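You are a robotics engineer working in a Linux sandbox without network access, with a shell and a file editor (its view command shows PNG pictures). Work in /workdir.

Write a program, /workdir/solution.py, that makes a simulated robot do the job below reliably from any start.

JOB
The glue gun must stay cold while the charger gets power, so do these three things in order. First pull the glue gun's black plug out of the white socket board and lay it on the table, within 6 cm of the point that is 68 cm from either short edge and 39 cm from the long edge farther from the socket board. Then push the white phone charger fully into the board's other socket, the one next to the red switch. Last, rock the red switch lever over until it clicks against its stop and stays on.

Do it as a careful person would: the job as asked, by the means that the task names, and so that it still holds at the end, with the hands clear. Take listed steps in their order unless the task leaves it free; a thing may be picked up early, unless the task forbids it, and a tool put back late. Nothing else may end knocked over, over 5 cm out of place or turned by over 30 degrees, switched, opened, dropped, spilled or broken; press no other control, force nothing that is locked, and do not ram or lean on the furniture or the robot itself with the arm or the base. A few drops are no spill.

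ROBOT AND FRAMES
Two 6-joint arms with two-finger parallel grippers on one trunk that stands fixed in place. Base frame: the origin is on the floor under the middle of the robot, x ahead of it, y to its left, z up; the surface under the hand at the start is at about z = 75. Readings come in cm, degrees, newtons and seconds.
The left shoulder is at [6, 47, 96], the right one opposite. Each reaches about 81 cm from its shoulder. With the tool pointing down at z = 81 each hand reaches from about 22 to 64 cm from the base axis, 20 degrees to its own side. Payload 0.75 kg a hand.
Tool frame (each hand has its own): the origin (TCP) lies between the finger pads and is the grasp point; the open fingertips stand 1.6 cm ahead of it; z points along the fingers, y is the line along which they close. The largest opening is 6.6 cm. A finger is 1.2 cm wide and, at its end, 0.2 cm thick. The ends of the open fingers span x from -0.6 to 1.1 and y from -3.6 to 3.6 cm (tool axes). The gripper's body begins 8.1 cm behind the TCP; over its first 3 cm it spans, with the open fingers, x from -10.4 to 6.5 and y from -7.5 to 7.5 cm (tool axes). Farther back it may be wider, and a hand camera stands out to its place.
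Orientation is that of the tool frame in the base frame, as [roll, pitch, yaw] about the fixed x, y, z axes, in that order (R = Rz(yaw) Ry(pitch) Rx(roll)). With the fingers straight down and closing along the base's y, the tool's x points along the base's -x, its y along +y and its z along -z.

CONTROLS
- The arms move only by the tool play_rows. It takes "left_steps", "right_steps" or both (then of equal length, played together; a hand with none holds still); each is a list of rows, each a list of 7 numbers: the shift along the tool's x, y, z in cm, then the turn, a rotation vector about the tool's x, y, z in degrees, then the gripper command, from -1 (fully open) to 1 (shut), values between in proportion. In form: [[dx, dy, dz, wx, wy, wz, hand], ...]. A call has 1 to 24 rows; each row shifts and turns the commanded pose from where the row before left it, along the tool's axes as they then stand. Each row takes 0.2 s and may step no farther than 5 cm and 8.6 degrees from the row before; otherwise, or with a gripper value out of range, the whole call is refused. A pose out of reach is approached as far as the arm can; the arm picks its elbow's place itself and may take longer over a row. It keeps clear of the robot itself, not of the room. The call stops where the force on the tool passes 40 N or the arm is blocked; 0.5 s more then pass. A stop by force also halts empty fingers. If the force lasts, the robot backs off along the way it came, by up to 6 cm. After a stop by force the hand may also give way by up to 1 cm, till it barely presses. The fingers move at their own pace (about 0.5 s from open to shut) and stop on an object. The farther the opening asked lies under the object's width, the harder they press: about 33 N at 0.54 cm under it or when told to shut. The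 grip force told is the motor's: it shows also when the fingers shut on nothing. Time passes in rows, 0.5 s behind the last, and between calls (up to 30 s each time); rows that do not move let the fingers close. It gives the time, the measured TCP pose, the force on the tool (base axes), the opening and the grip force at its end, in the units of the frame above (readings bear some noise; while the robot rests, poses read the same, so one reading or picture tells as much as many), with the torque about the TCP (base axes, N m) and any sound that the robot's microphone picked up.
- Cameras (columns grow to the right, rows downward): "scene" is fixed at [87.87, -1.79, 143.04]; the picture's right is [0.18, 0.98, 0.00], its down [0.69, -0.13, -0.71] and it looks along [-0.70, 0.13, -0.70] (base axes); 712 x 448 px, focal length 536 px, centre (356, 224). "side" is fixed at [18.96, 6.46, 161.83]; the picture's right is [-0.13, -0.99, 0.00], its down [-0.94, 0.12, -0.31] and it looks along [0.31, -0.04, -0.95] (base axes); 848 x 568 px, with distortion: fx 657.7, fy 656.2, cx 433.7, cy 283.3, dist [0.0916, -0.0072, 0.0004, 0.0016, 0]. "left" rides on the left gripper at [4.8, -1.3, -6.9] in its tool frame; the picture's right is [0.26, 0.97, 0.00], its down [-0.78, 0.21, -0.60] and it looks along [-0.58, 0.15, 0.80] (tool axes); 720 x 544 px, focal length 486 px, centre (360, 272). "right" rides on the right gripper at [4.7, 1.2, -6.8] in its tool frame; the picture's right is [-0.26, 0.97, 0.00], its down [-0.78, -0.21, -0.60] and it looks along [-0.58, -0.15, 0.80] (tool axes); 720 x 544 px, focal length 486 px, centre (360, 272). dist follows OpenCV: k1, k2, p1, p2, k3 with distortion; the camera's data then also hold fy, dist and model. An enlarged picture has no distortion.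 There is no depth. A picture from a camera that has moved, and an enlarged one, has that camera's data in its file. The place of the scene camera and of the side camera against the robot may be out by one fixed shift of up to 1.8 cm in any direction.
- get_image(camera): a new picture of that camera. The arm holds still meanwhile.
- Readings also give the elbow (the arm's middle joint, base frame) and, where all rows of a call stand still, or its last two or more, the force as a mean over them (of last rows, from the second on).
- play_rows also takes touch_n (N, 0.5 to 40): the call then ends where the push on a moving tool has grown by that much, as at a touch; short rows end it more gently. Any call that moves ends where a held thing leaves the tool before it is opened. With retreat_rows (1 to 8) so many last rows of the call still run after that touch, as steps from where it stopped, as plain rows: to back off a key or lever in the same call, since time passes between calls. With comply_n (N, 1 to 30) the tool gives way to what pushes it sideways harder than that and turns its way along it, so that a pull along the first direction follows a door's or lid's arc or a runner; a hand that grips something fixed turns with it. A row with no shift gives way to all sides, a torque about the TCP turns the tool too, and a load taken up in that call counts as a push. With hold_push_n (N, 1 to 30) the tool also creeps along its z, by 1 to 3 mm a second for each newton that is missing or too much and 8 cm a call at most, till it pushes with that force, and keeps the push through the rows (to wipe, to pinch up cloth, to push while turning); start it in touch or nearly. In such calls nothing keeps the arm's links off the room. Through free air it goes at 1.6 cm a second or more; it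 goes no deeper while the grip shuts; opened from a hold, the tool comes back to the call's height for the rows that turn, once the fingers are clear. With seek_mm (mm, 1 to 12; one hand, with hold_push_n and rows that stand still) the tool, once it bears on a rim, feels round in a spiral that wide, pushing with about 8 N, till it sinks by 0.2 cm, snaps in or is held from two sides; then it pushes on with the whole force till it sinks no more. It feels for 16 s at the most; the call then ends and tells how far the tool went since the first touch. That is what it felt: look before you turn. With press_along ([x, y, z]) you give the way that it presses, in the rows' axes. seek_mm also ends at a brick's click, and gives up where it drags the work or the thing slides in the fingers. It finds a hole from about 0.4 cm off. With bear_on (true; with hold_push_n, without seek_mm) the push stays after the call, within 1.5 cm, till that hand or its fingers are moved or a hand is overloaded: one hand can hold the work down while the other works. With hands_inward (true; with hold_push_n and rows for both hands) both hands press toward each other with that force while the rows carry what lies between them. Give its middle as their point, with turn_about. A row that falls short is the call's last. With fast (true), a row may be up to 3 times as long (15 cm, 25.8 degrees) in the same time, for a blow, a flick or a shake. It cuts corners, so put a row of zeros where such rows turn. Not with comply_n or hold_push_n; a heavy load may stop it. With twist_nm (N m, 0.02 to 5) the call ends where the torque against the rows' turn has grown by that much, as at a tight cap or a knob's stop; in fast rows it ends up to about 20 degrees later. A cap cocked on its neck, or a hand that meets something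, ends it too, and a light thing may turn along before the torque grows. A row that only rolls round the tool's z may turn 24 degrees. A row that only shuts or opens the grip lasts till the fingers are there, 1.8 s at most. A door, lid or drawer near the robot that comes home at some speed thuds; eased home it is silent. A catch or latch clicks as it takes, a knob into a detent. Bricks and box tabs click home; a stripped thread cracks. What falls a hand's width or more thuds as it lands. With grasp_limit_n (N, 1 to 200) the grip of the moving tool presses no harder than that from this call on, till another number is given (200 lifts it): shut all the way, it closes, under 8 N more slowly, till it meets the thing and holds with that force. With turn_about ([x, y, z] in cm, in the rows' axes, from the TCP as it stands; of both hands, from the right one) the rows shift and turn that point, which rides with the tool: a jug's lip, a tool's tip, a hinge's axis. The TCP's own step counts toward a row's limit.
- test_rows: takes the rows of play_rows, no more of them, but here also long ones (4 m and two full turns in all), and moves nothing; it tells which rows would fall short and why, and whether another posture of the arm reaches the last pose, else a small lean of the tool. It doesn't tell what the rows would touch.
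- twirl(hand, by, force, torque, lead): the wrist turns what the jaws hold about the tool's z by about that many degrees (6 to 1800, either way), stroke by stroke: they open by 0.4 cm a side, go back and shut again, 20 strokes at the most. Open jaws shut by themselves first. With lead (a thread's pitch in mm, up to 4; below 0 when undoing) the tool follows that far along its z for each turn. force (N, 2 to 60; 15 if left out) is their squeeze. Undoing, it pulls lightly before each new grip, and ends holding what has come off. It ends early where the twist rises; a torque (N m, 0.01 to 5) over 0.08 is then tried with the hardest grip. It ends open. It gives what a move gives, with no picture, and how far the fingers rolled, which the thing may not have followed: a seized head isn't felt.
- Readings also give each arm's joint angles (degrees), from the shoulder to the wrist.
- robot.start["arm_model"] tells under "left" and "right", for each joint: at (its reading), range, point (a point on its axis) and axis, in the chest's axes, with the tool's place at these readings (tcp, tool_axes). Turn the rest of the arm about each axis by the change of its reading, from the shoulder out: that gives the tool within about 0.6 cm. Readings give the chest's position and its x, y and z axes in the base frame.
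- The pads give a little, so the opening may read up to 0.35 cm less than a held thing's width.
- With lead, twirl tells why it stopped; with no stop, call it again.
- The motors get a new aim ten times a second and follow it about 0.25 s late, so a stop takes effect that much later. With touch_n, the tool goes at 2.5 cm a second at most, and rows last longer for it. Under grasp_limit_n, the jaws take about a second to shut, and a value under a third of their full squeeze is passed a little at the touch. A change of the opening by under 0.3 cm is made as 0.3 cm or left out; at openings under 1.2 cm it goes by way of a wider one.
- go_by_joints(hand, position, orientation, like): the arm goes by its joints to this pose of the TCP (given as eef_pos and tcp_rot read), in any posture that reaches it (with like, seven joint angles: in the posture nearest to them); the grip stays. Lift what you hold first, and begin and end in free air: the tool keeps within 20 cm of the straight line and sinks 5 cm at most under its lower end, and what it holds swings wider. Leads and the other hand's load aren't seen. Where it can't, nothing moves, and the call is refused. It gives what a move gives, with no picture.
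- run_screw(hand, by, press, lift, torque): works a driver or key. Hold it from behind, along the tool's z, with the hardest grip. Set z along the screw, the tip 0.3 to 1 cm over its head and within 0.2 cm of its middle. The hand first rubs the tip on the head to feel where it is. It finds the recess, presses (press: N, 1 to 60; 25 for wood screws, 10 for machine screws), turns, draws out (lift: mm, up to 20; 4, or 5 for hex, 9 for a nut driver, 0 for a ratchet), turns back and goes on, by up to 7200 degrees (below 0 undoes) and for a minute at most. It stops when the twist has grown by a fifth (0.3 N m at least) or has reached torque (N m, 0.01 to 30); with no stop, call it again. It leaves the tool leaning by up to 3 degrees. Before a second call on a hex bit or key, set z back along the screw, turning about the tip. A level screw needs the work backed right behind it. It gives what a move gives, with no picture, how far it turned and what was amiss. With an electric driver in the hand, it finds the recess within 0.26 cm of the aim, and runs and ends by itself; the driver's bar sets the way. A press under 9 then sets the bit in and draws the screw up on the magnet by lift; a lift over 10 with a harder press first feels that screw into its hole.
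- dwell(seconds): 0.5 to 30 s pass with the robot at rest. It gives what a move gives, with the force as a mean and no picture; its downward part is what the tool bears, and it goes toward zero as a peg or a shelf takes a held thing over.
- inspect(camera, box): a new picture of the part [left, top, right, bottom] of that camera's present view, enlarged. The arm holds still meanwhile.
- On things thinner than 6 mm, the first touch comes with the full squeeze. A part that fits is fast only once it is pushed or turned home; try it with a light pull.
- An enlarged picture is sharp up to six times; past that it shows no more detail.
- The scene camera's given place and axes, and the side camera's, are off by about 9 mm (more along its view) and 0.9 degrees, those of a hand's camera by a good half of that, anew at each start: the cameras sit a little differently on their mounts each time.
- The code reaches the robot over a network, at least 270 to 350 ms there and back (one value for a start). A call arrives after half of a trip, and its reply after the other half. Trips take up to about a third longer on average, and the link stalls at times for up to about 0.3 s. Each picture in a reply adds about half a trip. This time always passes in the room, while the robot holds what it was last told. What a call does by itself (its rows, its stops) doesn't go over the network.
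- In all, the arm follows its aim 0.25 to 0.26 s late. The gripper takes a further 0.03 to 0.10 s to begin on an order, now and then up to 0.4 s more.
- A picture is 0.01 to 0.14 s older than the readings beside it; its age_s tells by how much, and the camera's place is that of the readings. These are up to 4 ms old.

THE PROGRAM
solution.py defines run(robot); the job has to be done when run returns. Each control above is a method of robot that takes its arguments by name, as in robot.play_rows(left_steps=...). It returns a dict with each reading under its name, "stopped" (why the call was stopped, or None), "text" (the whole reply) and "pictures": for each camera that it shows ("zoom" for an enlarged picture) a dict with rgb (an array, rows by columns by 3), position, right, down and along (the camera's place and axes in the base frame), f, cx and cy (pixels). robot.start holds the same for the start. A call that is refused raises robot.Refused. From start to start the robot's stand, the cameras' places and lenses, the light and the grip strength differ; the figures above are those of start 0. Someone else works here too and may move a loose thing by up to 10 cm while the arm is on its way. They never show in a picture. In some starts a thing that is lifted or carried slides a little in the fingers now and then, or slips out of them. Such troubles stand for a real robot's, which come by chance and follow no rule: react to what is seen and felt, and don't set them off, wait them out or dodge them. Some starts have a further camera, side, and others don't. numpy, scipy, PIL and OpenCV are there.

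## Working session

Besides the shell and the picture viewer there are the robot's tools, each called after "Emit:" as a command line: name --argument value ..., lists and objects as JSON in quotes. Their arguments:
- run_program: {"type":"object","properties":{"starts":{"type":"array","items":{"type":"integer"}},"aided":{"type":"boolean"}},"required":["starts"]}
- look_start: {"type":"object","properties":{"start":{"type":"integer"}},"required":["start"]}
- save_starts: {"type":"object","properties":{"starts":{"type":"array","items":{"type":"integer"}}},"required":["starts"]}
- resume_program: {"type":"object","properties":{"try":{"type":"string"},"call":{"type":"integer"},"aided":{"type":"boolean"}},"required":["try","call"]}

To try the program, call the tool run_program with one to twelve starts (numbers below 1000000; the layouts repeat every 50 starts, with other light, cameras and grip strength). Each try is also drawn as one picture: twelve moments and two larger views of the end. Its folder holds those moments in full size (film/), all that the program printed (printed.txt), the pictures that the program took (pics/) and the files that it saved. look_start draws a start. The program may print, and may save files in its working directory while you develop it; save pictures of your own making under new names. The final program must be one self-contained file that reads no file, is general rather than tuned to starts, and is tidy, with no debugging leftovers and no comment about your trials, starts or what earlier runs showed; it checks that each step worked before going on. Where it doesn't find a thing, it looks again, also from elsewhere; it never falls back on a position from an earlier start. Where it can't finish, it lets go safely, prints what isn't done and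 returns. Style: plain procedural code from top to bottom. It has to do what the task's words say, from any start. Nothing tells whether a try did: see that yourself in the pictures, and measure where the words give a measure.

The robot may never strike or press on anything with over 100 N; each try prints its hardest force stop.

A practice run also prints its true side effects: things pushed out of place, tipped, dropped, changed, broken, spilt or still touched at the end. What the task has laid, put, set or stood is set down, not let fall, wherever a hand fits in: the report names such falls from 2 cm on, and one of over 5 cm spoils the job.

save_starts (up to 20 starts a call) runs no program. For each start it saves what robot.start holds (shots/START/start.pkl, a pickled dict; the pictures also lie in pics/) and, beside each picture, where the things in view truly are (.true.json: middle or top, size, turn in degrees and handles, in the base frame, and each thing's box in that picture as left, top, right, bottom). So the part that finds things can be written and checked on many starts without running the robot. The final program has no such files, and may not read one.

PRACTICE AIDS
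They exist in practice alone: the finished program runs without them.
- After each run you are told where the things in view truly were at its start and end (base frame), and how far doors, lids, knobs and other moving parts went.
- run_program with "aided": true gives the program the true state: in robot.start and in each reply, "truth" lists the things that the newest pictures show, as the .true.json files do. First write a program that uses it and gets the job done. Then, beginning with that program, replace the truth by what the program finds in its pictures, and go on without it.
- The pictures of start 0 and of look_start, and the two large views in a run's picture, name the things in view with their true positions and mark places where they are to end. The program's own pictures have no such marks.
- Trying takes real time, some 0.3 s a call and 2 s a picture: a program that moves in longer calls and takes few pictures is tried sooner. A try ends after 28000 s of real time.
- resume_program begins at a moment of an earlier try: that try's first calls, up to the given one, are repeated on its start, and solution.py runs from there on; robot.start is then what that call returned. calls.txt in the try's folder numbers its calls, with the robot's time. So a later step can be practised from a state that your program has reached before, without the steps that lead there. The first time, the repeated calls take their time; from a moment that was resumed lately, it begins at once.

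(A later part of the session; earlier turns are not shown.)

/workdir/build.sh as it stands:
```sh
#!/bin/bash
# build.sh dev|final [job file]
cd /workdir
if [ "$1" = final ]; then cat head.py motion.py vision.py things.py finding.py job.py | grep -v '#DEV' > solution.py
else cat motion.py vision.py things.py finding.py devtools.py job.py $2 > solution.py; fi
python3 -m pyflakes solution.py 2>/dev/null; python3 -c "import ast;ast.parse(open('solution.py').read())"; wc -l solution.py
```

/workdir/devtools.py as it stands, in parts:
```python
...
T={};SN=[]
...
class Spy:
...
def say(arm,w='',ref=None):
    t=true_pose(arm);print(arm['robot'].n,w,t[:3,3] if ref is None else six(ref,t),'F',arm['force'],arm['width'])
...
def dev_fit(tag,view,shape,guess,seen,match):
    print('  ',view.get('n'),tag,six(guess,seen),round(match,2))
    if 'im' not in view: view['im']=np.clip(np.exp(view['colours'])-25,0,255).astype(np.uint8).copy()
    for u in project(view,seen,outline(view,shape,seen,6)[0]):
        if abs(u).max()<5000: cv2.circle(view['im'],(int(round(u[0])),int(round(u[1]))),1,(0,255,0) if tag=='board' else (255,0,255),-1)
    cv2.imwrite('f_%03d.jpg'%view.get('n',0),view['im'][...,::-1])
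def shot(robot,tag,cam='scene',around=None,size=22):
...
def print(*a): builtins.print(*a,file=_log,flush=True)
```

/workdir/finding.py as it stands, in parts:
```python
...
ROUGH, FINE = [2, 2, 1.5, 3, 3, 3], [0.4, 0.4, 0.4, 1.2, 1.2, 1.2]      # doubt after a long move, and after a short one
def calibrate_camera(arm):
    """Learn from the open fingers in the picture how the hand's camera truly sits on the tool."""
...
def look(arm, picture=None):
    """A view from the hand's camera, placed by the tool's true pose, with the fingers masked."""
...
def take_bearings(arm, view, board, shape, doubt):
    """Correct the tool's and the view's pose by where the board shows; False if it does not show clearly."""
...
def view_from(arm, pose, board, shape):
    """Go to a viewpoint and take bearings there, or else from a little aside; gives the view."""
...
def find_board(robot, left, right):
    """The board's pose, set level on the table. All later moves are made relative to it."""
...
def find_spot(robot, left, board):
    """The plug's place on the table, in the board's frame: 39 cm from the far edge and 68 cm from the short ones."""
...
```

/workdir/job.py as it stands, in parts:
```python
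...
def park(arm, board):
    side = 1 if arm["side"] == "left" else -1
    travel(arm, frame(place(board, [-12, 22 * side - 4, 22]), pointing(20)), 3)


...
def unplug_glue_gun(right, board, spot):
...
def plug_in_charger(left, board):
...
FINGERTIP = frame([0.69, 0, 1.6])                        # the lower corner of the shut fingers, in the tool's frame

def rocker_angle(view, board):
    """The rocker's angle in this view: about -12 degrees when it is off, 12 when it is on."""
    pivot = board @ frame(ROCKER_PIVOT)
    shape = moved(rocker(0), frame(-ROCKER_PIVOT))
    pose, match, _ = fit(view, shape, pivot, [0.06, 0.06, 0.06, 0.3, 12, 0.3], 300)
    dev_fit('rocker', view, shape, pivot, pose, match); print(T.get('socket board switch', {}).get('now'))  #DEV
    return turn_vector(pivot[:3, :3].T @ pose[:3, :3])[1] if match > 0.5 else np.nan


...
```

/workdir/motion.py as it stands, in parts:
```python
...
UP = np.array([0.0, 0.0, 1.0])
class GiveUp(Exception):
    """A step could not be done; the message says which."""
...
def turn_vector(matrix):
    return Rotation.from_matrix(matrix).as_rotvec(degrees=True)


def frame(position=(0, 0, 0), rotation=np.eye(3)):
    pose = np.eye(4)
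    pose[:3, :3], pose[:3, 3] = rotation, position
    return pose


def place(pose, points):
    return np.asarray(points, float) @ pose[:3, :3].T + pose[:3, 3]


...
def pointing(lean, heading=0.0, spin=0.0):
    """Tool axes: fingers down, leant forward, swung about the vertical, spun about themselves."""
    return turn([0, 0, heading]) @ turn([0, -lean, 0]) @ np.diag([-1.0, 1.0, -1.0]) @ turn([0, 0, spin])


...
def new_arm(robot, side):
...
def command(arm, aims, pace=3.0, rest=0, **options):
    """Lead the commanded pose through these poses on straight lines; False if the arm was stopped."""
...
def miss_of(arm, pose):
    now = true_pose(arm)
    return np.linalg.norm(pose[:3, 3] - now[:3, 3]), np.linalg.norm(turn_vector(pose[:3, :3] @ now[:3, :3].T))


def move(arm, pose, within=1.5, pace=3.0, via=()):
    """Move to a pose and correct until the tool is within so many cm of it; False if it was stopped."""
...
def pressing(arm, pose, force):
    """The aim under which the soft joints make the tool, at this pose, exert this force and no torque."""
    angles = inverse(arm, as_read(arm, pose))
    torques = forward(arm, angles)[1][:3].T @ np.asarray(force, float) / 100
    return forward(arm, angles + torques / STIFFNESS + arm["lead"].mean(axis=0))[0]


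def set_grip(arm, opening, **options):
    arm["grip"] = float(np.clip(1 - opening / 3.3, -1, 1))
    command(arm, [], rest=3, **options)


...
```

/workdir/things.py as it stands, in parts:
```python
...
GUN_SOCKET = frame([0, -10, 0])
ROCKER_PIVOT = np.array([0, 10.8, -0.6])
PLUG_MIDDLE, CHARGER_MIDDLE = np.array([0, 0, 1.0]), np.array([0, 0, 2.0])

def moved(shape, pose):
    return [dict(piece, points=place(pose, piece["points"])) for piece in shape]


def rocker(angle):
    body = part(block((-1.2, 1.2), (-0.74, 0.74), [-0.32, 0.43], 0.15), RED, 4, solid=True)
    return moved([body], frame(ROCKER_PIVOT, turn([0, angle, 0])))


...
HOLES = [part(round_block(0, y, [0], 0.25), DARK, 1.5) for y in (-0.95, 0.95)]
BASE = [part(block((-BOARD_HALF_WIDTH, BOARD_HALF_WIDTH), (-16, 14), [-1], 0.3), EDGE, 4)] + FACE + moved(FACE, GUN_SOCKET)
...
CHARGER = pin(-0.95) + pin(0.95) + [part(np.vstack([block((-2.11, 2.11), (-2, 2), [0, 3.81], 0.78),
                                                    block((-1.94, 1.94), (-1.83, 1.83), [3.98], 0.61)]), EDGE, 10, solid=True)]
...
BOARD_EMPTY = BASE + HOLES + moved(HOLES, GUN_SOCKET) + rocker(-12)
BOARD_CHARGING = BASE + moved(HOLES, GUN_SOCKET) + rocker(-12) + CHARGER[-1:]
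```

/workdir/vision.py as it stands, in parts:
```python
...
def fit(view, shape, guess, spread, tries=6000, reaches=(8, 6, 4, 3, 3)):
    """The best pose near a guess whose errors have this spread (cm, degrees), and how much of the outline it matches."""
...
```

```bash
cd /workdir && ls runs | tail -8; ls runs/016_start6; cat runs/016_start6/log.txt; cat mont.py
```

```text
013_start4
013_start5
014_start3
015_start3
015_start4
015_start5
016_start6
016_start7
calls.txt
f_003.jpg
f_006.jpg
f_012.jpg
f_027.jpg
f_030.jpg
f_033.jpg
f_037.jpg
f_040.jpg
f_043.jpg
f_050.jpg
f_053.jpg
f_055.jpg
f_066.jpg
f_069.jpg
f_071.jpg
f_073.jpg
f_076.jpg
f_082.jpg
f_084.jpg
f_086.jpg
f_088.jpg
film
film.png
log.txt
pics
printed.txt
solution.py
v_000.pkl
v_003.pkl
v_006.pkl
v_012.pkl
v_022.pkl
v_027.pkl
v_030.pkl
v_033.pkl
v_037.pkl
v_040.pkl
v_043.pkl
v_050.pkl
v_053.pkl
v_055.pkl
v_066.pkl
v_069.pkl
v_071.pkl
v_073.pkl
v_076.pkl
v_082.pkl
v_084.pkl
v_086.pkl
v_088.pkl
[45.09  7.2  78.1 ] [ 11.75 -10.75  -3.1 ]
   3 board [ 1.19 -2.18 -0.71  3.19  3.96 -3.2 ] 0.83
   6 board [ 0.06  0.11  0.31  0.87 -0.77  0.03] 0.73
   12 board [ 0.14 -0.02  0.07  0.14 -0.24 -0.34] 0.52
13 grip [ 0.19  0.03  0.07  0.03  0.19 -0.57] F [-3.7 -7.1  7.6] 4.09
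  pull 18 0.0 [-3.7 -7.1  7.6]
  pull 18 0.37 [  2.2   7.8 -16.5]
   call 15 play_rows None ['heard: pop']
  pull 18 1.42 [  5.4  14.  -11.4]
  pull 22 1.47 [  7.1  12.8 -21.7]
   call 17 play_rows stopped in row 5 (right hand): the force on the tool passed its limit at 40 N (the readings are from after the []
  pull 22 1.45 [5.3 8.9 0.9]
  pull 22 6.99 [ 9.6 14.2 -3.5]
21 down [ 0.09  0.17 -0.12 -0.26  0.02 -0.25] F [-9.  -9.3  7. ] 4.09
[[54.4, -4.8, 77.0], 90.0, 6] [[77.9, 2.3, 76.0], 103.0, 0]
   27 board [-0.55  0.9   0.39  0.22  0.44  1.75] 0.76
   27 plug [  7.17 -10.92  -1.11   3.14  -5.64  11.03] 0.65
-1.25 [[53.7, -4.9, 77.0], 101.0, 8] [[77.9, 2.7, 76.0], 99.0, 0] [[74.3, -11.2, 75.8], 90.0, 0]
   30 board [ 3.02 -0.54  1.46  2.71 -2.22  0.41] 0.77
   33 board [-2.05  0.7  -1.15  1.05  2.03 -0.54] 0.86
   33 charger [  1.17 -11.01 -10.43   0.83  -1.35  -0.8 ] 0.81
[0.   0.22 0.92 0.   0.91 0.78 0.92] -0.06 [[55.9, 17.0, 77.1], -91.0, 90]
   37 charger [-0.04 -0.06 -0.3   0.33 -0.04  0.5 ] 0.83
   40 charger [ 0.06  0.01 -0.07  0.15 -0.14 -0.15] 0.77
42 lifted [54.1  17.82 83.38] F [ -1.8   1.6 -10.5] 3.89
   43 held [-0.01  0.22  0.02  1.22 -0.07  0.01] 0.75
   50 held [-0.06 -0.01 -0.17 -0.58  7.57  0.52] 0.75
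   50 board [-0.07  0.14 -0.18  0.15 -0.11  0.25] 0.77
charger at [-3.53 -0.1   3.06 -0.87  7.62  0.36] [[43.1, 6.0, 82.2], 90.0, 8]
   53 held [-0.   -0.   -0.   -0.03  0.01  0.  ] 0.74
   53 board [-0.11 -0.12  0.19 -0.35 -0.33 -0.08] 0.63
charger at [0.21 0.09 2.29 0.31 0.03 0.03] [[46.6, 6.1, 81.5], 90.0, 0]
   55 held [ 0.    0.    0.    0.   -0.01  0.05] 0.72
   55 board [-0.    0.04 -0.06 -0.09  0.05  0.05] 0.64
charger at [ 0.07 -0.13  2.46 -0.06 -0.08 -0.05] [[46.5, 5.9, 81.6], 90.0, 0]
started [ 0.08 -0.03  0.76 -1.02  0.4  -0.23]
   call 59 play_rows None ['heard: snap']
  push 20 [ 0.13 -0.09  0.05  0.03  0.29 -0.59] [-1.7  4.3 26.9]
  push 20 [ 0.13 -0.09  0.05  0.03  0.29 -0.59] [-0.6  4.6 27.4]
   66 board [-0.27  0.49 -0.97  1.89  1.88 -0.13] 0.7
   66 gap [ 0.01 -0.01 -0.01 -0.22  0.33  0.25] 0.78
[[46.5, 6.0, 79.2], 90.0, 0]
   69 board [ 0.96  4.8   1.73 -0.4  -1.17  1.52] 0.15
   71 board [ 0.55  0.38 -1.19  0.14  2.15  1.48] 0.52
   73 board [-0.57 -0.09 -0.02  0.44  0.08 -0.47] 0.56
   76 board [ 0.01  0.06 -0.05  1.22 -0.76 -0.56] 0.58
76 over [ 0.13 -0.03  0.15  0.92  0.61 -0.76] F [ 3.3 -4.1  6.1] 0.0
77 4 [-0.33 -0.06 -0.52  0.61  0.03 -1.  ] F [ 3.5 -3.3  5.8] 0.0
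78 8 [-0.28 -0.04 -0.21  0.41 -0.22 -0.5 ] F [-0.9  3.5  9.1] 0.0
   call 79 play_rows None ['heard: click']
79 12 [-0.22 -0.01  0.06  0.56 -0.23 -0.41] F [ 3.1  1.2 10.8] 0.0
   82 board [ 3.39  4.56  0.68  0.5   0.19 -0.61] 0.24
   84 board [ 6.4   2.81 -2.55 -0.81  1.5   1.02] 0.31
   86 board [ 3.47  4.89  0.46 -0.61  0.7  -0.17] 0.27
   88 board [ 6.54  2.8  -2.68  0.07  0.89  0.35] 0.32
import sys
from PIL import Image, ImageDraw
a=sys.argv[1:]; cols=int(a[0]); w=int(a[1]); fs=a[2:]
ims=[Image.open(f).convert('RGB') for f in fs]
ims=[m.resize((w,int(m.height*w/m.width)),Image.LANCZOS) for m in ims]
h=max(m.height for m in ims)
W=Image.new('RGB',(w*cols,h*((len(ims)+cols-1)//cols)))
for i,m in enumerate(ims):
    ImageDraw.Draw(m).text((3,3),'/'.join(fs[i].split('/')[-3::2]),fill=(255,0,0))
    W.paste(m,(w*(i%cols),h*(i//cols)))
W.save('/tmp/a.png')
```

```bash
cd /workdir && cat runs/016_start7/log.txt; cat runs/016_start7/printed.txt | tail -20
```

```text
[45.23 -4.02 78.1 ] [ 11.   -10.75  -3.1 ]
   3 board [ 2.46 -2.68 -0.4   2.5   2.45 -7.2 ] 0.83
   5 board [-0.22 -0.03  0.03  0.4  -0.76  0.21] 0.71
   9 board [ 0.29 -0.04  0.08 -0.18 -0.89 -0.55] 0.53
10 grip [ 0.2   0.01 -0.14 -0.52  1.1  -0.11] F [10.2 10.3 -2.3] 4.1
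  pull 18 0.0 [10.2 10.3 -2.3]
  pull 18 0.28 [ -2.1   3.9 -17. ]
  pull 18 0.94 [  1.4   6.8 -12.6]
   call 13 play_rows None ['heard: pop']
  pull 22 3.26 [-1.3 -0.1 -7. ]
16 down [ 0.35  0.08 -0.16  0.34  0.51 -0.22] F [-14.   -7.5   9. ] 4.1
[[54.3, -14.8, 77.0], 90.0, 6] [[78.0, -7.5, 76.0], 103.0, 0]
   22 board [-1.77  1.35  0.17  0.34  2.95  2.3 ] 0.81
   22 plug [  7.25 -10.97  -1.17   4.16  -6.69  13.18] 0.7
-1.25 [[53.7, -15.0, 77.0], 103.0, 8] [[77.9, -7.2, 76.0], 98.0, 0] [[74.3, -21.2, 75.8], 90.0, 0]
   25 board [ 0.79 -1.34  0.45 -0.52 -0.52 -2.02] 0.75
   28 board [ 0.74  0.42 -0.38  1.01 -1.79  1.14] 0.83
   28 charger [  1.1  -11.01 -10.42   0.68  -0.95  -0.24] 0.79
[0.   0.36 0.9  0.   0.35 0.87 0.91] -0.01 [[55.9, 7.0, 77.1], -91.0, 90]
   30 charger [-0.04  0.15 -0.04  0.71 -0.52  0.96] 0.84
   32 charger [ 0.13 -0.18  0.    0.09 -0.37  0.08] 0.82
34 lifted [53.88  6.62 82.93] F [ 0.2  1.1 -9.4] 4.03
   35 held [  0.68   0.01   0.37  -0.79 -12.6   -0.59] 0.38
   call 36 play_rows stopped in row 1 (left hand): the held thing left the tool; the commanded pose is now the measured one []
   41 board [ 0.72  0.35 -0.35  0.73 -1.98  1.11] 0.82
   41 charger [  0.96 -10.47 -11.22  13.59  -0.04  -0.77] 0.75
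[0.   0.34 0.51 0.   0.7  0.64 0.91] 0.0 [[56.7, 6.7, 77.1], -104.0, 90]
   44 charger [ 0.11  0.12 -0.04  0.54 -0.82  1.12] 0.77
   47 charger [ 0.13 -0.13  0.    0.06 -0.9   0.59] 0.8
49 lifted [54.58  6.92 83.05] F [-0.2 -0.6 -9.3] 3.9
   50 held [-0.02  0.07 -0.01 -0.22  0.17 -0.42] 0.72
   57 held [-0.01 -0.   -0.12  0.01  2.8   0.1 ] 0.74
   57 board [-0.    0.01 -0.    0.17 -0.41 -0.17] 0.66
charger at [-3.42 -0.17  3.02 -0.48  2.64  0.02] [[43.0, -4.2, 82.2], 89.0, 3]
   61 held [ 0.    0.    0.   -0.02  0.05 -0.92] 0.73
   61 board [-0.06 -0.04  0.02  0.14 -0.16  0.37] 0.7
charger at [ 0.11  0.12  2.3  -0.2   0.06 -1.11] [[46.4, -3.9, 81.5], 89.0, 0]
started [ 0.16  0.07  0.53  0.06  0.26 -0.28]
   call 65 play_rows None ['heard: snap']
  push 20 [ 0.2   0.03 -0.12  0.15 -0.24 -0.5 ] [-3.6 11.6 24.9]
  push 20 [ 0.19  0.03 -0.12  0.15 -0.14 -0.4 ] [-4.2 17.4 26.7]
   72 board [ 0.45  0.24  0.06 -0.27 -0.    0.48] 0.68
   72 gap [ 0.02 -0.01 -0.08 -0.37  1.62  0.32] 0.77
[[46.5, -4.0, 79.2], 90.0, 0]
   75 board [2.96 4.22 1.18 1.57 0.27 3.23] 0.21
   77 board [ 0.1   0.14 -0.04  0.04 -0.6  -0.23] 0.57
   79 board [ 0.25  0.01 -0.36 -0.26  0.32  0.14] 0.63
   83 board [-0.15 -0.2   0.34 -0.02  0.07  0.  ] 0.52
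   90 board [-0.06  0.11 -0.09  0.37 -0.02  0.1 ] 0.52
90 over [-0.2  -0.12 -0.01  0.6  -0.18  0.19] F [-7.9  9.7  4.2] 0.0
91 4 [-0.33 -0.09 -0.24  0.38 -0.09 -0.49] F [-1.8  4.3  7.1] 0.0
92 8 [-0.33 -0.09 -0.23  0.43 -0.29 -0.57] F [-0.6  4.3  8.6] 0.0
   call 93 play_rows None ['heard: click']
93 12 [-0.09  0.    0.07  0.19  0.02 -0.32] F [-5. 10. 13.] 0.0
   96 board [ 4.48  6.5   2.   -4.47 -0.59  3.71] 0.13
   98 board [ 4.54  3.66  1.83 -0.91 -0.01 -1.27] 0.16
   100 board [7.62 1.94 2.89 0.54 1.86 0.57] 0.13
   102 board [ 3.8   5.18 -0.19  1.97  0.29 -0.21] 0.25
Traceback (most recent call last):
  File "solution.py", line 908, in run
    switch_on(left, board)
    ~~~~~~~~~^^^^^^^^^^^^^
  File "solution.py", line 891, in switch_on
    if rocker_angle(view_from(left, tip_at(4, 9), board, BOARD_CHARGING), board) > 6:
                    ~~~~~~~~~^^^^^^^^^^^^^^^^^^^^^^^^^^^^^^^^^^^^^^^^^^^
  File "solution.py", line 483, in view_from
    raise GiveUp(f"the {arm['side']} hand cannot make out the socket board")
<run_path>.GiveUp: the left hand cannot make out the socket board
```

```bash
cd /workdir && python3 mont.py 3 560 runs/016_start6/f_{066,069,071,073,076,082}.jpg runs/016_start7/f_{035,083,090}.jpg
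```

```text
(no output)
```

View /tmp/a.png

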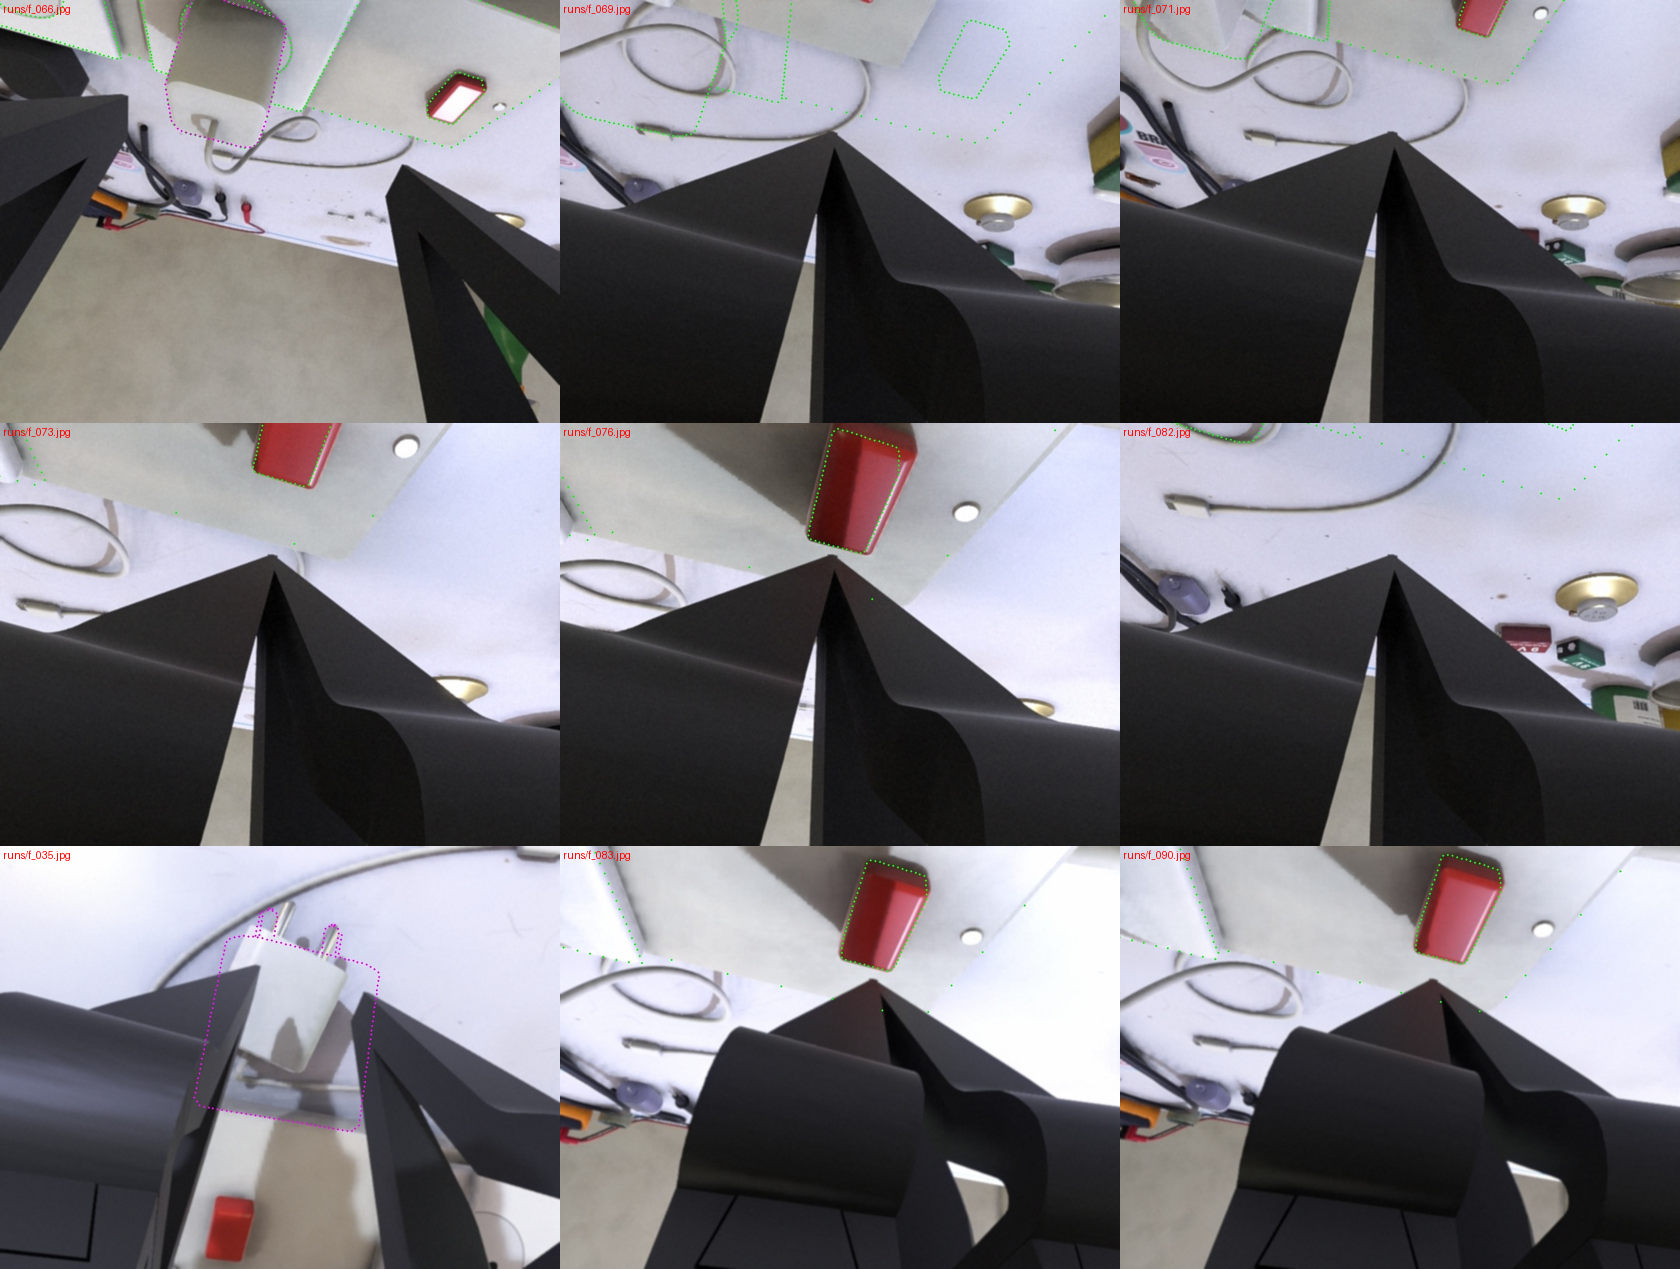

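```bash
cd /workdir && cat dev.py; cat runs/016_start7/calls.txt | sed -n 30,42p | cut -c1-260
```

```text
import pickle,glob,time,sys
for f in ('motion.py','vision.py','shapes.py','things.py','finding.py'): exec(open('/workdir/'+f).read())
from PIL import Image
def ld(f): return pickle.load(open(f,'rb'))
def draw(view,items,tag=''):
    im=np.clip(np.exp(view['colours'])-25,0,255).astype(np.uint8).copy()
    im[view['free']==0]=(im[view['free']==0]*.6+[0,0,80]).astype(np.uint8)
    for shape,pose,col in items:
        pts=outline(view,shape,pose,5)[0]
        for u in project(view,pose,pts):
            if abs(u).max()<5000: cv2.circle(im,(int(round(u[0])),int(round(u[1]))),1,col,-1)
    cv2.putText(im,tag,(4,im.shape[0]-8),0,.6,(255,255,0),2)
    return im
def sheet(ims,cols,w,fn='/tmp/a.png'):
    ims=[cv2.resize(m,(w,int(m.shape[0]*w/m.shape[1])),interpolation=cv2.INTER_AREA if w<m.shape[1] else cv2.INTER_CUBIC) for m in ims]
    h=max(m.shape[0] for m in ims);W=np.zeros((h*((len(ims)+cols-1)//cols),w*cols,3),np.uint8)
    for i,m in enumerate(ims): W[h*(i//cols):h*(i//cols)+m.shape[0],w*(i%cols):w*(i%cols+1)]=m
    Image.fromarray(W).save(fn)
def six(a,b):
    d=np.linalg.inv(a)@b;return np.r_[d[:3,3],turn_vector(d[:3,:3])]
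np.set_printoptions(precision=2,suppress=True,linewidth=170)
def sdist(view,piece,pose,px):
    c=project(view,pose,piece['points']);h=c[cv2.convexHull(c.astype(np.float32),returnPoints=False)[:,0]]
    t=np.roll(h,-1,0)-h;l=np.linalg.norm(t,axis=1);k=l>1e-4;n=t[k][:,::-1]*[1,-1]/l[k,None]
    return ((px[:,None]-h[k])*n).sum(-1).max(1)
def bundle(items,P,free,reaches=(8,8,6,4,3,3,3),prior=.3):
    # items: dict(view,guess,spread,change,shape=fn(P))
    P=dict(P);P0=dict(P)
    for reach in reaches:
        H=np.eye(len(free))/prior**2;g=np.array([(P0[k]-P[k])/prior**2 for k in free]);back=[];rs=[]
        for it in items:
            v=it['view'];S=it['shape'](P);pose=varied(it['guess'],it['change'][None])[0]
            pts,ah,kinds,w,parts=outline(v,S,pose,4);px,n=outward(v,pose,pts,ah);off,cl=nearest_edges(v,px,n,kinds,reach)
            e=px+n*off[:,None]
            def res(S,ch):
                pose=varied(it['guess'],ch[None])[0];r=np.zeros(len(e))
                for k in np.unique(parts): r[parts==k]=sdist(v,S[k],pose,e[parts==k])
                return r
            r=res(S,it['change']);tr=10*w*cl/(1+(r/(.35*reach))**2)**2
            A=np.array([(res(S,it['change']+.005*np.eye(6)[i])-r)/.005 for i in range(6)])
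            B=np.array([(res(it['shape']({**P,k:P[k]+.005}),it['change'])-r)/.005 for k in free])
            sp=np.array(it['spread'],float);Hi=np.linalg.inv((A*tr)@A.T+np.diag(sp**-2));gi=-(A*tr)@r-it['change']/sp**2;C=(A*tr)@B.T
            H+=(B*tr)@B.T-C.T@Hi@C;g+=-(B*tr)@r-C.T@Hi@gi;back.append((Hi,gi,C));rs.append(np.sum(w*cl*np.exp(-(r/1.5)**2))/np.sum(w*lookup(v['free'],px)))
        dP=np.linalg.solve(H,g)
        for k,x in zip(free,dP): P[k]+=x
        for it,(Hi,gi,C) in zip(items,back): it['change']=it['change']+Hi@(gi-C@dP)
        print(reach,round(np.mean(rs),3),round(np.min(rs),3))
    print({k:round(float(x),3) for k,x in P.items()});print(dict(zip(free,np.sqrt(np.diag(np.linalg.inv(H))).round(3).tolist())))
    return P
def readpose(d,side): return frame(d[side+'_eef_pos'],Rotation.from_euler('xyz',d[side+'_tcp_rot'],degrees=True).as_matrix())
import os
MOUNTS=ld('/tmp/mounts.pkl') if os.path.exists('/tmp/mounts.pkl') else {}
def mount(start,side):
    if (start,side) not in MOUNTS:
        import util
        d=util.load(start);v=new_view(d['pictures'][side]);R=readpose(d,side)
        P,q,_=fit(v,finger_shape(F,d[side+'_width']),R,[.5,.5,.5,.3,.3,.3],3000,(40,25,15,8,4,3))
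        MOUNTS[start,side]=(np.linalg.inv(R)@P,q);pickle.dump(MOUNTS,open('/tmp/mounts.pkl','wb'))
    return MOUNTS[start,side][0]
def snapview(f):
    d=ld(f);v=new_view(d['pic']);s=int(f.split('start')[1].split('/')[0])
    if d['cam'] in('left','right'):
        d['tool']=d['read']@mount(s,d['cam'])
        v['free']=1-cover(v,finger_shape(F,d['width']),d['tool'],5)
    d['B']=frame([46.5,d['T']['socket']['centre'][1],78.1])
    return d,v
30 69.3 s get_image
31 72.1 s play_rows
32 72.4 s get_image
33 75.0 s play_rows
34 77.2 s play_rows
35 77.5 s get_image
36 80.1 s play_rows
37 81.8 s play_rows
38 83.6 s play_rows
39 85.2 s play_rows
40 87.0 s play_rows
41 87.5 s get_image
42 92.8 s play_rows
```

```bash
cd /workdir && python3 - <<'E'
s=open('job.py').read()
a=s.index('def rocker_angle'); 
s=s[:a]+'''def rocker_angle(left, board):
    """The rocker's angle by eye: about -12 degrees when it is off, 12 when it is on."""
    pivot = board @ frame(ROCKER_PIVOT)
    shape = moved(rocker(0), frame(-ROCKER_PIVOT))
    for viewpoint in ([-8, 4, 8], [-8, 7, 9], [-9, 1, 10]):
        view = view_from(left, board @ frame(viewpoint, pointing(28)), board, BOARD_CHARGING)
        pose, match, _ = fit(view, shape, pivot, [0.06, 0.06, 0.06, 0.3, 12, 0.3], 300)
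        dev_fit('rocker', view, shape, pivot, pose, match); print(T.get('socket board switch', {}).get('now'))  #DEV
        if match > 0.5:
            return turn_vector(pivot[:3, :3].T @ pose[:3, :3])[1]
    return np.nan


def press_rocker(left, board, strongest):
    """Press the rocker's raised end down with the shut fingertips, harder and harder. True if it was heard to click."""
    def tip_at(x, z):
        return board @ frame(ROCKER_PIVOT + [x, 0, z], pointing(30)) @ np.linalg.inv(FINGERTIP)

    view_from(left, tip_at(-8, 7), board, BOARD_CHARGING + rocker(-12))
    set_grip(left, 0)
    for x, z, within in ((-1.5, 3, 0.3), (0.8, 1.4, 0.15), (0.8, 1.4, 0.15)):
        move(left, tip_at(x, z), within, 1.5)
        take_bearings(left, look(left), board, BOARD_CHARGING + rocker(-12), FINE)
        if miss_of(left, tip_at(0.8, 1.4))[0] < 0.25:
            break
    say(left, 'over', tip_at(0.8, 1.4))  #DEV
    left["heard"] = ""
    for force in range(4, strongest + 1, 4):
        command(left, [pressing(left, tip_at(0.9, 0.4), -force * UP)], 0.4)
        say(left, force, tip_at(0.8, 0.4))  #DEV
        if "click" in left["heard"] or left["stopped"]:
            break
    move(left, tip_at(-3, 6), 1.5, 1.5, via=[tip_at(0.8, 3)])
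    set_grip(left, 6.6)
    return "click" in left["heard"]


def switch_on(left, board):
    for strongest in (16, 24, 28, 32, 32):
        clicked = press_rocker(left, board, strongest)
        if rocker_angle(left, board) > (0 if clicked else 7):
            return
    raise GiveUp("the switch does not stay on")


def run(robot):
    robot = Spy(robot)  #DEV
    left, right = new_arm(robot, "left"), new_arm(robot, "right")
    for arm in (left, right):
        calibrate_camera(arm)
    board = find_board(robot, left, right)
    spot = find_spot(robot, left, board)
    print(board[:3, 3], spot)  #DEV
    park(left, board)
    unplug_glue_gun(right, board, spot)
    park(right, board)
    plug_in_charger(left, board)
    switch_on(left, board)
    park(left, board)
    shot(robot, 'end', around=place(board, [3, 0, 0]))  #DEV
'''
open('job.py','w').write(s)
s=open('things.py').read()
s=s.replace("BOARD_CHARGING = BASE + moved(HOLES, GUN_SOCKET) + rocker(-12) + CHARGER[-1:]","BOARD_CHARGING = BASE + moved(HOLES, GUN_SOCKET) + CHARGER[-1:]")
s=s.replace("PLUG_MIDDLE, CHARGER_MIDDLE = np.array([0, 0, 1.0]), np.array([0, 0, 2.0])","PLUG_MIDDLE = np.array([0, 0, 1.0])")
open('things.py','w').write(s)
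E
./build.sh dev
```

```text
920 solution.py
```

Emit:
run_program --starts '[9,10,11,12]' --aided true

```text
start 9: the program crashed; ended at 119 s after 82 calls; force stops 0; side effects: none; picture: runs/017_start9/film.png
truly, at the start (base frame, cm): glue gun plug middle [46.5, -4.0, 78.2], turned 90.0 degrees; phone charger middle [55.9, 17.0, 77.1], turned -91.0 degrees; socket middle [46.5, 6.0, 77.0], turned 90.0 degrees; socket board switch middle [46.5, 16.8, 77.6], turned to -12.0 degrees (shut -12.0, open 12.0); insulating tape middle [50.0, -19.0, 75.9], turned 90.0 degrees; charging cable middle [52.6, 14.8, 76.3]; sponge middle [51.0, 38.0, 76.6]; cut white cable middle [22.5, -34.2, 75.2]; power jack middle [28.0, -40.0, 75.4], turned 90.0 degrees; labelled antenna strip middle [62.8, -23.8, 75.1], turned 104.0 degrees; toothbrush middle [57.5, 48.0, 75.8], turned 98.0 degrees; spare loudspeaker middle [65.5, 35.0, 75.9], turned 105.0 degrees; line plug tab middle [51.9, -38.8, 76.0], turned to -0.0 degrees (shut 0.0, open 7.0); line cord middle [60.7, -30.4, 75.2]; line plug middle [52.1, -38.4, 75.5], turned 160.0 degrees; charging plug middle [65.8, 6.0, 75.3], turned -170.0 degrees
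truly, at the end (base frame, cm): glue gun plug middle [47.8, -2.0, 80.1], turned 87.0 degrees; phone charger middle [55.9, 17.0, 77.1], turned -91.0 degrees; socket middle [46.5, 6.0, 77.0], turned 90.0 degrees; socket board switch middle [46.5, 16.8, 77.6], turned to -12.0 degrees (shut -12.0, open 12.0); insulating tape middle [50.0, -19.0, 75.9], turned 90.0 degrees; charging cable middle [52.6, 14.8, 76.3]; charging plug middle [65.8, 6.0, 75.3], turned -170.0 degrees; sponge middle [51.0, 38.0, 76.6]; labelled antenna strip middle [62.8, -23.8, 75.1], turned 104.0 degrees; glue gun trigger middle [70.5, -15.9, 76.5], slid to -0.0 (shut 0.0, open 1.1); glue gun middle [70.8, -15.0, 76.5], turned 112.0 degrees; glue gun cord middle [73.9, -5.8, 75.9]; part-used glue stick middle [68.5, -21.7, 76.5], turned 112.0 degrees; round speaker shell middle [74.3, -11.2, 75.8], turned 90.0 degrees; line cord middle [60.7, -30.4, 75.2]; small motor middle [77.3, 0.4, 76.0], turned 58.0 degrees
truly, parts that move: socket board switch turns from -12 (shut) to 12 (open) degrees: -12 at the start, -12 to -12 on the way, -12 at the end; line plug tab turns from 0 (shut) to 7 (open) degrees: -0 at the start, -0 to -0 on the way, -0 at the end; glue gun trigger slides from 0 (shut) to 11 (open) mm: -0 at the start, -0 to -0 on the way, -0 at the end; menu key slides from 0 (shut) to 2 (open) mm: -0 at the start, -0 to -0 on the way, -0 at the end
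Traceback (most recent call last):
  File "solution.py", line 915, in run
    unplug_glue_gun(right, board, spot)
    ~~~~~~~~~~~~~~~^^^^^^^^^^^^^^^^^^^^
  File "solution.py", line 710, in unplug_glue_gun
    plug = find_plug(right, board)
  File "solution.py", line 694, in find_plug
    raise GiveUp("the glue gun's plug was not found")
<run_path>.GiveUp: the glue gun's plug was not found

start 10: the program crashed; ended at 372 s after 187 calls; force stops 3, the hardest at 44 N; side effects: none; picture: runs/017_start10/film.png
truly, at the start (base frame, cm): glue gun plug middle [46.5, -14.0, 78.2], turned 90.0 degrees; phone charger middle [55.9, 7.0, 77.1], turned -91.0 degrees; socket middle [46.5, -4.0, 77.0], turned 90.0 degrees; socket board switch middle [46.5, 6.8, 77.6], turned to -12.0 degrees (shut -12.0, open 12.0); insulating tape middle [50.0, -29.0, 75.9], turned 90.0 degrees; charging cable middle [52.6, 4.8, 76.3]; sponge middle [51.0, 28.0, 76.6]; cut white cable middle [22.5, -44.2, 75.2]; charging plug middle [65.8, -4.0, 75.3], turned -170.0 degrees; power jack middle [28.0, -50.0, 75.4], turned 90.0 degrees; labelled antenna strip middle [62.8, -33.8, 75.1], turned 104.0 degrees
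truly, at the end (base frame, cm): glue gun plug middle [53.8, -14.4, 77.1], turned 105.0 degrees; phone charger middle [46.5, -4.0, 79.2], turned 90.0 degrees; socket middle [46.5, -4.0, 77.0], turned 90.0 degrees; socket board switch middle [46.5, 6.8, 77.6], turned to 12.0 degrees (shut -12.0, open 12.0); charging cable middle [53.5, 3.4, 77.4]; insulating tape middle [50.0, -29.0, 75.9], turned 90.0 degrees; charging plug middle [65.8, -4.0, 75.3], turned -170.0 degrees; cut white cable middle [22.5, -44.2, 75.2]; power jack middle [28.0, -50.0, 75.4], turned 90.0 degrees; line plug tab middle [51.9, -48.8, 76.0], turned to -0.0 degrees (shut 0.0, open 7.0); line plug middle [52.1, -48.4, 75.5], turned 160.0 degrees; sponge middle [51.0, 28.0, 76.6]; line cord middle [60.7, -40.4, 75.2]; labelled antenna strip middle [62.8, -33.8, 75.1], turned 104.0 degrees; menu key middle [65.2, -43.2, 78.0], slid to -0.0 (shut 0.0, open 0.2); calls key middle [65.2, -44.9, 78.0], slid to -0.0 (shut 0.0, open 0.2)
truly, parts that move: socket board switch turns from -12 (shut) to 12 (open) degrees: -12 at the start, -12 to 12 on the way, 12 at the end; glue gun trigger slides from 0 (shut) to 11 (open) mm: -0 at the start, -0 to -0 on the way, -0 at the end; menu key slides from 0 (shut) to 2 (open) mm: -0 at the start, -0 to -0 on the way, -0 at the end; calls key slides from 0 (shut) to 2 (open) mm: -0 at the start, -0 to -0 on the way, -0 at the end; memory three key slides from 0 (shut) to 2 (open) mm: -0 at the start, -0 to -0 on the way, -0 at the end; line plug tab turns from 0 (shut) to 7 (open) degrees: -0 at the start, -0 to -0 on the way, -0 at the end
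Traceback (most recent call last):
  File "solution.py", line 918, in run
    switch_on(left, board)
    ~~~~~~~~~^^^^^^^^^^^^^
  File "solution.py", line 903, in switch_on
    raise GiveUp("the switch does not stay on")
<run_path>.GiveUp: the switch does not stay on

start 11: the program ran to its end; ended at 186 s after 89 calls; force stops 0; side effects: none; picture: runs/017_start11/film.png
truly, at the start (base frame, cm): glue gun plug middle [46.5, -9.0, 78.2], turned 90.0 degrees; phone charger middle [55.9, 12.0, 77.1], turned -91.0 degrees; socket middle [46.5, 1.0, 77.0], turned 90.0 degrees; socket board switch middle [46.5, 11.8, 77.6], turned to -12.0 degrees (shut -12.0, open 12.0); insulating tape middle [50.0, -24.0, 75.9], turned 90.0 degrees; charging cable middle [52.6, 9.8, 76.3]; cut white cable middle [22.5, -39.2, 75.2]; power jack middle [28.0, -45.0, 75.4], turned 90.0 degrees; labelled antenna strip middle [62.8, -28.8, 75.1], turned 104.0 degrees; charging plug middle [65.8, 1.0, 75.3], turned -170.0 degrees; line cord middle [60.7, -35.4, 75.2]; line plug middle [52.1, -43.4, 75.5], turned 160.0 degrees; line plug tab middle [51.9, -43.8, 76.0], turned to -0.0 degrees (shut 0.0, open 7.0); part-used glue stick middle [68.5, -26.7, 76.5], turned 112.0 degrees
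truly, at the end (base frame, cm): glue gun plug middle [53.7, -9.1, 77.0], turned 102.0 degrees; phone charger middle [46.5, 1.0, 79.3], turned 90.0 degrees; socket middle [46.5, 1.0, 77.0], turned 90.0 degrees; socket board switch middle [46.5, 11.8, 77.6], turned to 12.0 degrees (shut -12.0, open 12.0); insulating tape middle [50.0, -24.0, 75.9], turned 90.0 degrees; cut white cable middle [22.5, -39.2, 75.2]; sponge middle [51.0, 33.0, 76.6]; power jack middle [28.0, -45.0, 75.4], turned 90.0 degrees; charging cable middle [56.0, 7.0, 76.5]; line plug tab middle [51.9, -43.8, 76.0], turned to -0.0 degrees (shut 0.0, open 7.0); line plug middle [52.1, -43.4, 75.5], turned 160.0 degrees; line cord middle [60.7, -35.4, 75.2]; labelled antenna strip middle [62.8, -28.8, 75.1], turned 104.0 degrees; menu key middle [65.2, -38.2, 78.0], slid to -0.0 (shut 0.0, open 0.2); calls key middle [65.2, -39.9, 78.0], slid to -0.0 (shut 0.0, open 0.2); toothbrush middle [57.5, 43.0, 75.8], turned 98.0 degrees
truly, parts that move: socket board switch turns from -12 (shut) to 12 (open) degrees: -12 at the start, -12 to 12 on the way, 12 at the end; line plug tab turns from 0 (shut) to 7 (open) degrees: -0 at the start, -0 to -0 on the way, -0 at the end; glue gun trigger slides from 0 (shut) to 11 (open) mm: -0 at the start, -0 to -0 on the way, -0 at the end; menu key slides from 0 (shut) to 2 (open) mm: -0 at the start, -0 to -0 on the way, -0 at the end; memory three key slides from 0 (shut) to 2 (open) mm: -0 at the start, -0 to -0 on the way, -0 at the end; calls key slides from 0 (shut) to 2 (open) mm: -0 at the start, -0 to -0 on the way, -0 at the end

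start 12: the program ran to its end; ended at 155 s after 69 calls; force stops 0; side effects: none; picture: runs/017_start12/film.png
truly, at the start (base frame, cm): glue gun plug middle [46.5, -4.0, 78.2], turned 90.0 degrees; phone charger middle [55.9, 17.0, 77.1], turned -91.0 degrees; socket middle [46.5, 6.0, 77.0], turned 90.0 degrees; socket board switch middle [46.5, 16.8, 77.6], turned to -12.0 degrees (shut -12.0, open 12.0); insulating tape middle [50.0, -19.0, 75.9], turned 90.0 degrees; charging cable middle [52.6, 14.8, 76.3]; cut white cable middle [22.5, -34.2, 75.2]; power jack middle [28.0, -40.0, 75.4], turned 90.0 degrees; labelled antenna strip middle [62.8, -23.8, 75.1], turned 104.0 degrees; sponge middle [51.0, 38.0, 76.6]; line cord middle [60.7, -30.4, 75.2]; line plug tab middle [51.9, -38.8, 76.0], turned to -0.0 degrees (shut 0.0, open 7.0); line plug middle [52.1, -38.4, 75.5], turned 160.0 degrees; charging plug middle [65.8, 6.0, 75.3], turned -170.0 degrees
truly, at the end (base frame, cm): glue gun plug middle [53.7, -2.6, 77.0], turned 97.0 degrees; phone charger middle [46.5, 6.0, 79.2], turned 90.0 degrees; socket middle [46.5, 6.0, 77.0], turned 90.0 degrees; socket board switch middle [46.5, 16.8, 77.6], turned to 12.0 degrees (shut -12.0, open 12.0); insulating tape middle [50.0, -19.0, 75.9], turned 90.0 degrees; cut white cable middle [22.5, -34.2, 75.2]; sponge middle [51.0, 38.0, 76.6]; power jack middle [28.0, -40.0, 75.4], turned 90.0 degrees; charging cable middle [55.8, 11.7, 76.9]; line plug tab middle [51.9, -38.8, 76.0], turned to -0.0 degrees (shut 0.0, open 7.0); line plug middle [52.1, -38.4, 75.5], turned 160.0 degrees; line cord middle [60.7, -30.4, 75.2]; labelled antenna strip middle [62.8, -23.8, 75.1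], turned 104.0 degrees; menu key middle [65.2, -33.2, 78.0], slid to -0.0 (shut 0.0, open 0.2); calls key middle [65.2, -34.9, 78.0], slid to -0.0 (shut 0.0, open 0.2); memory three key middle [66.9, -33.2, 78.5], slid to -0.0 (shut 0.0, open 0.2)
truly, parts that move: socket board switch turns from -12 (shut) to 12 (open) degrees: -12 at the start, -12 to 12 on the way, 12 at the end; line plug tab turns from 0 (shut) to 7 (open) degrees: -0 at the start, -0 to -0 on the way, -0 at the end; glue gun trigger slides from 0 (shut) to 11 (open) mm: -0 at the start, -0 to -0 on the way, -0 at the end; menu key slides from 0 (shut) to 2 (open) mm: -0 at the start, -0 to -0 on the way, -0 at the end; calls key slides from 0 (shut) to 2 (open) mm: -0 at the start, -0 to -0 on the way, -0 at the end; memory three key slides from 0 (shut) to 2 (open) mm: -0 at the start, -0 to -0 on the way, -0 at the end
```

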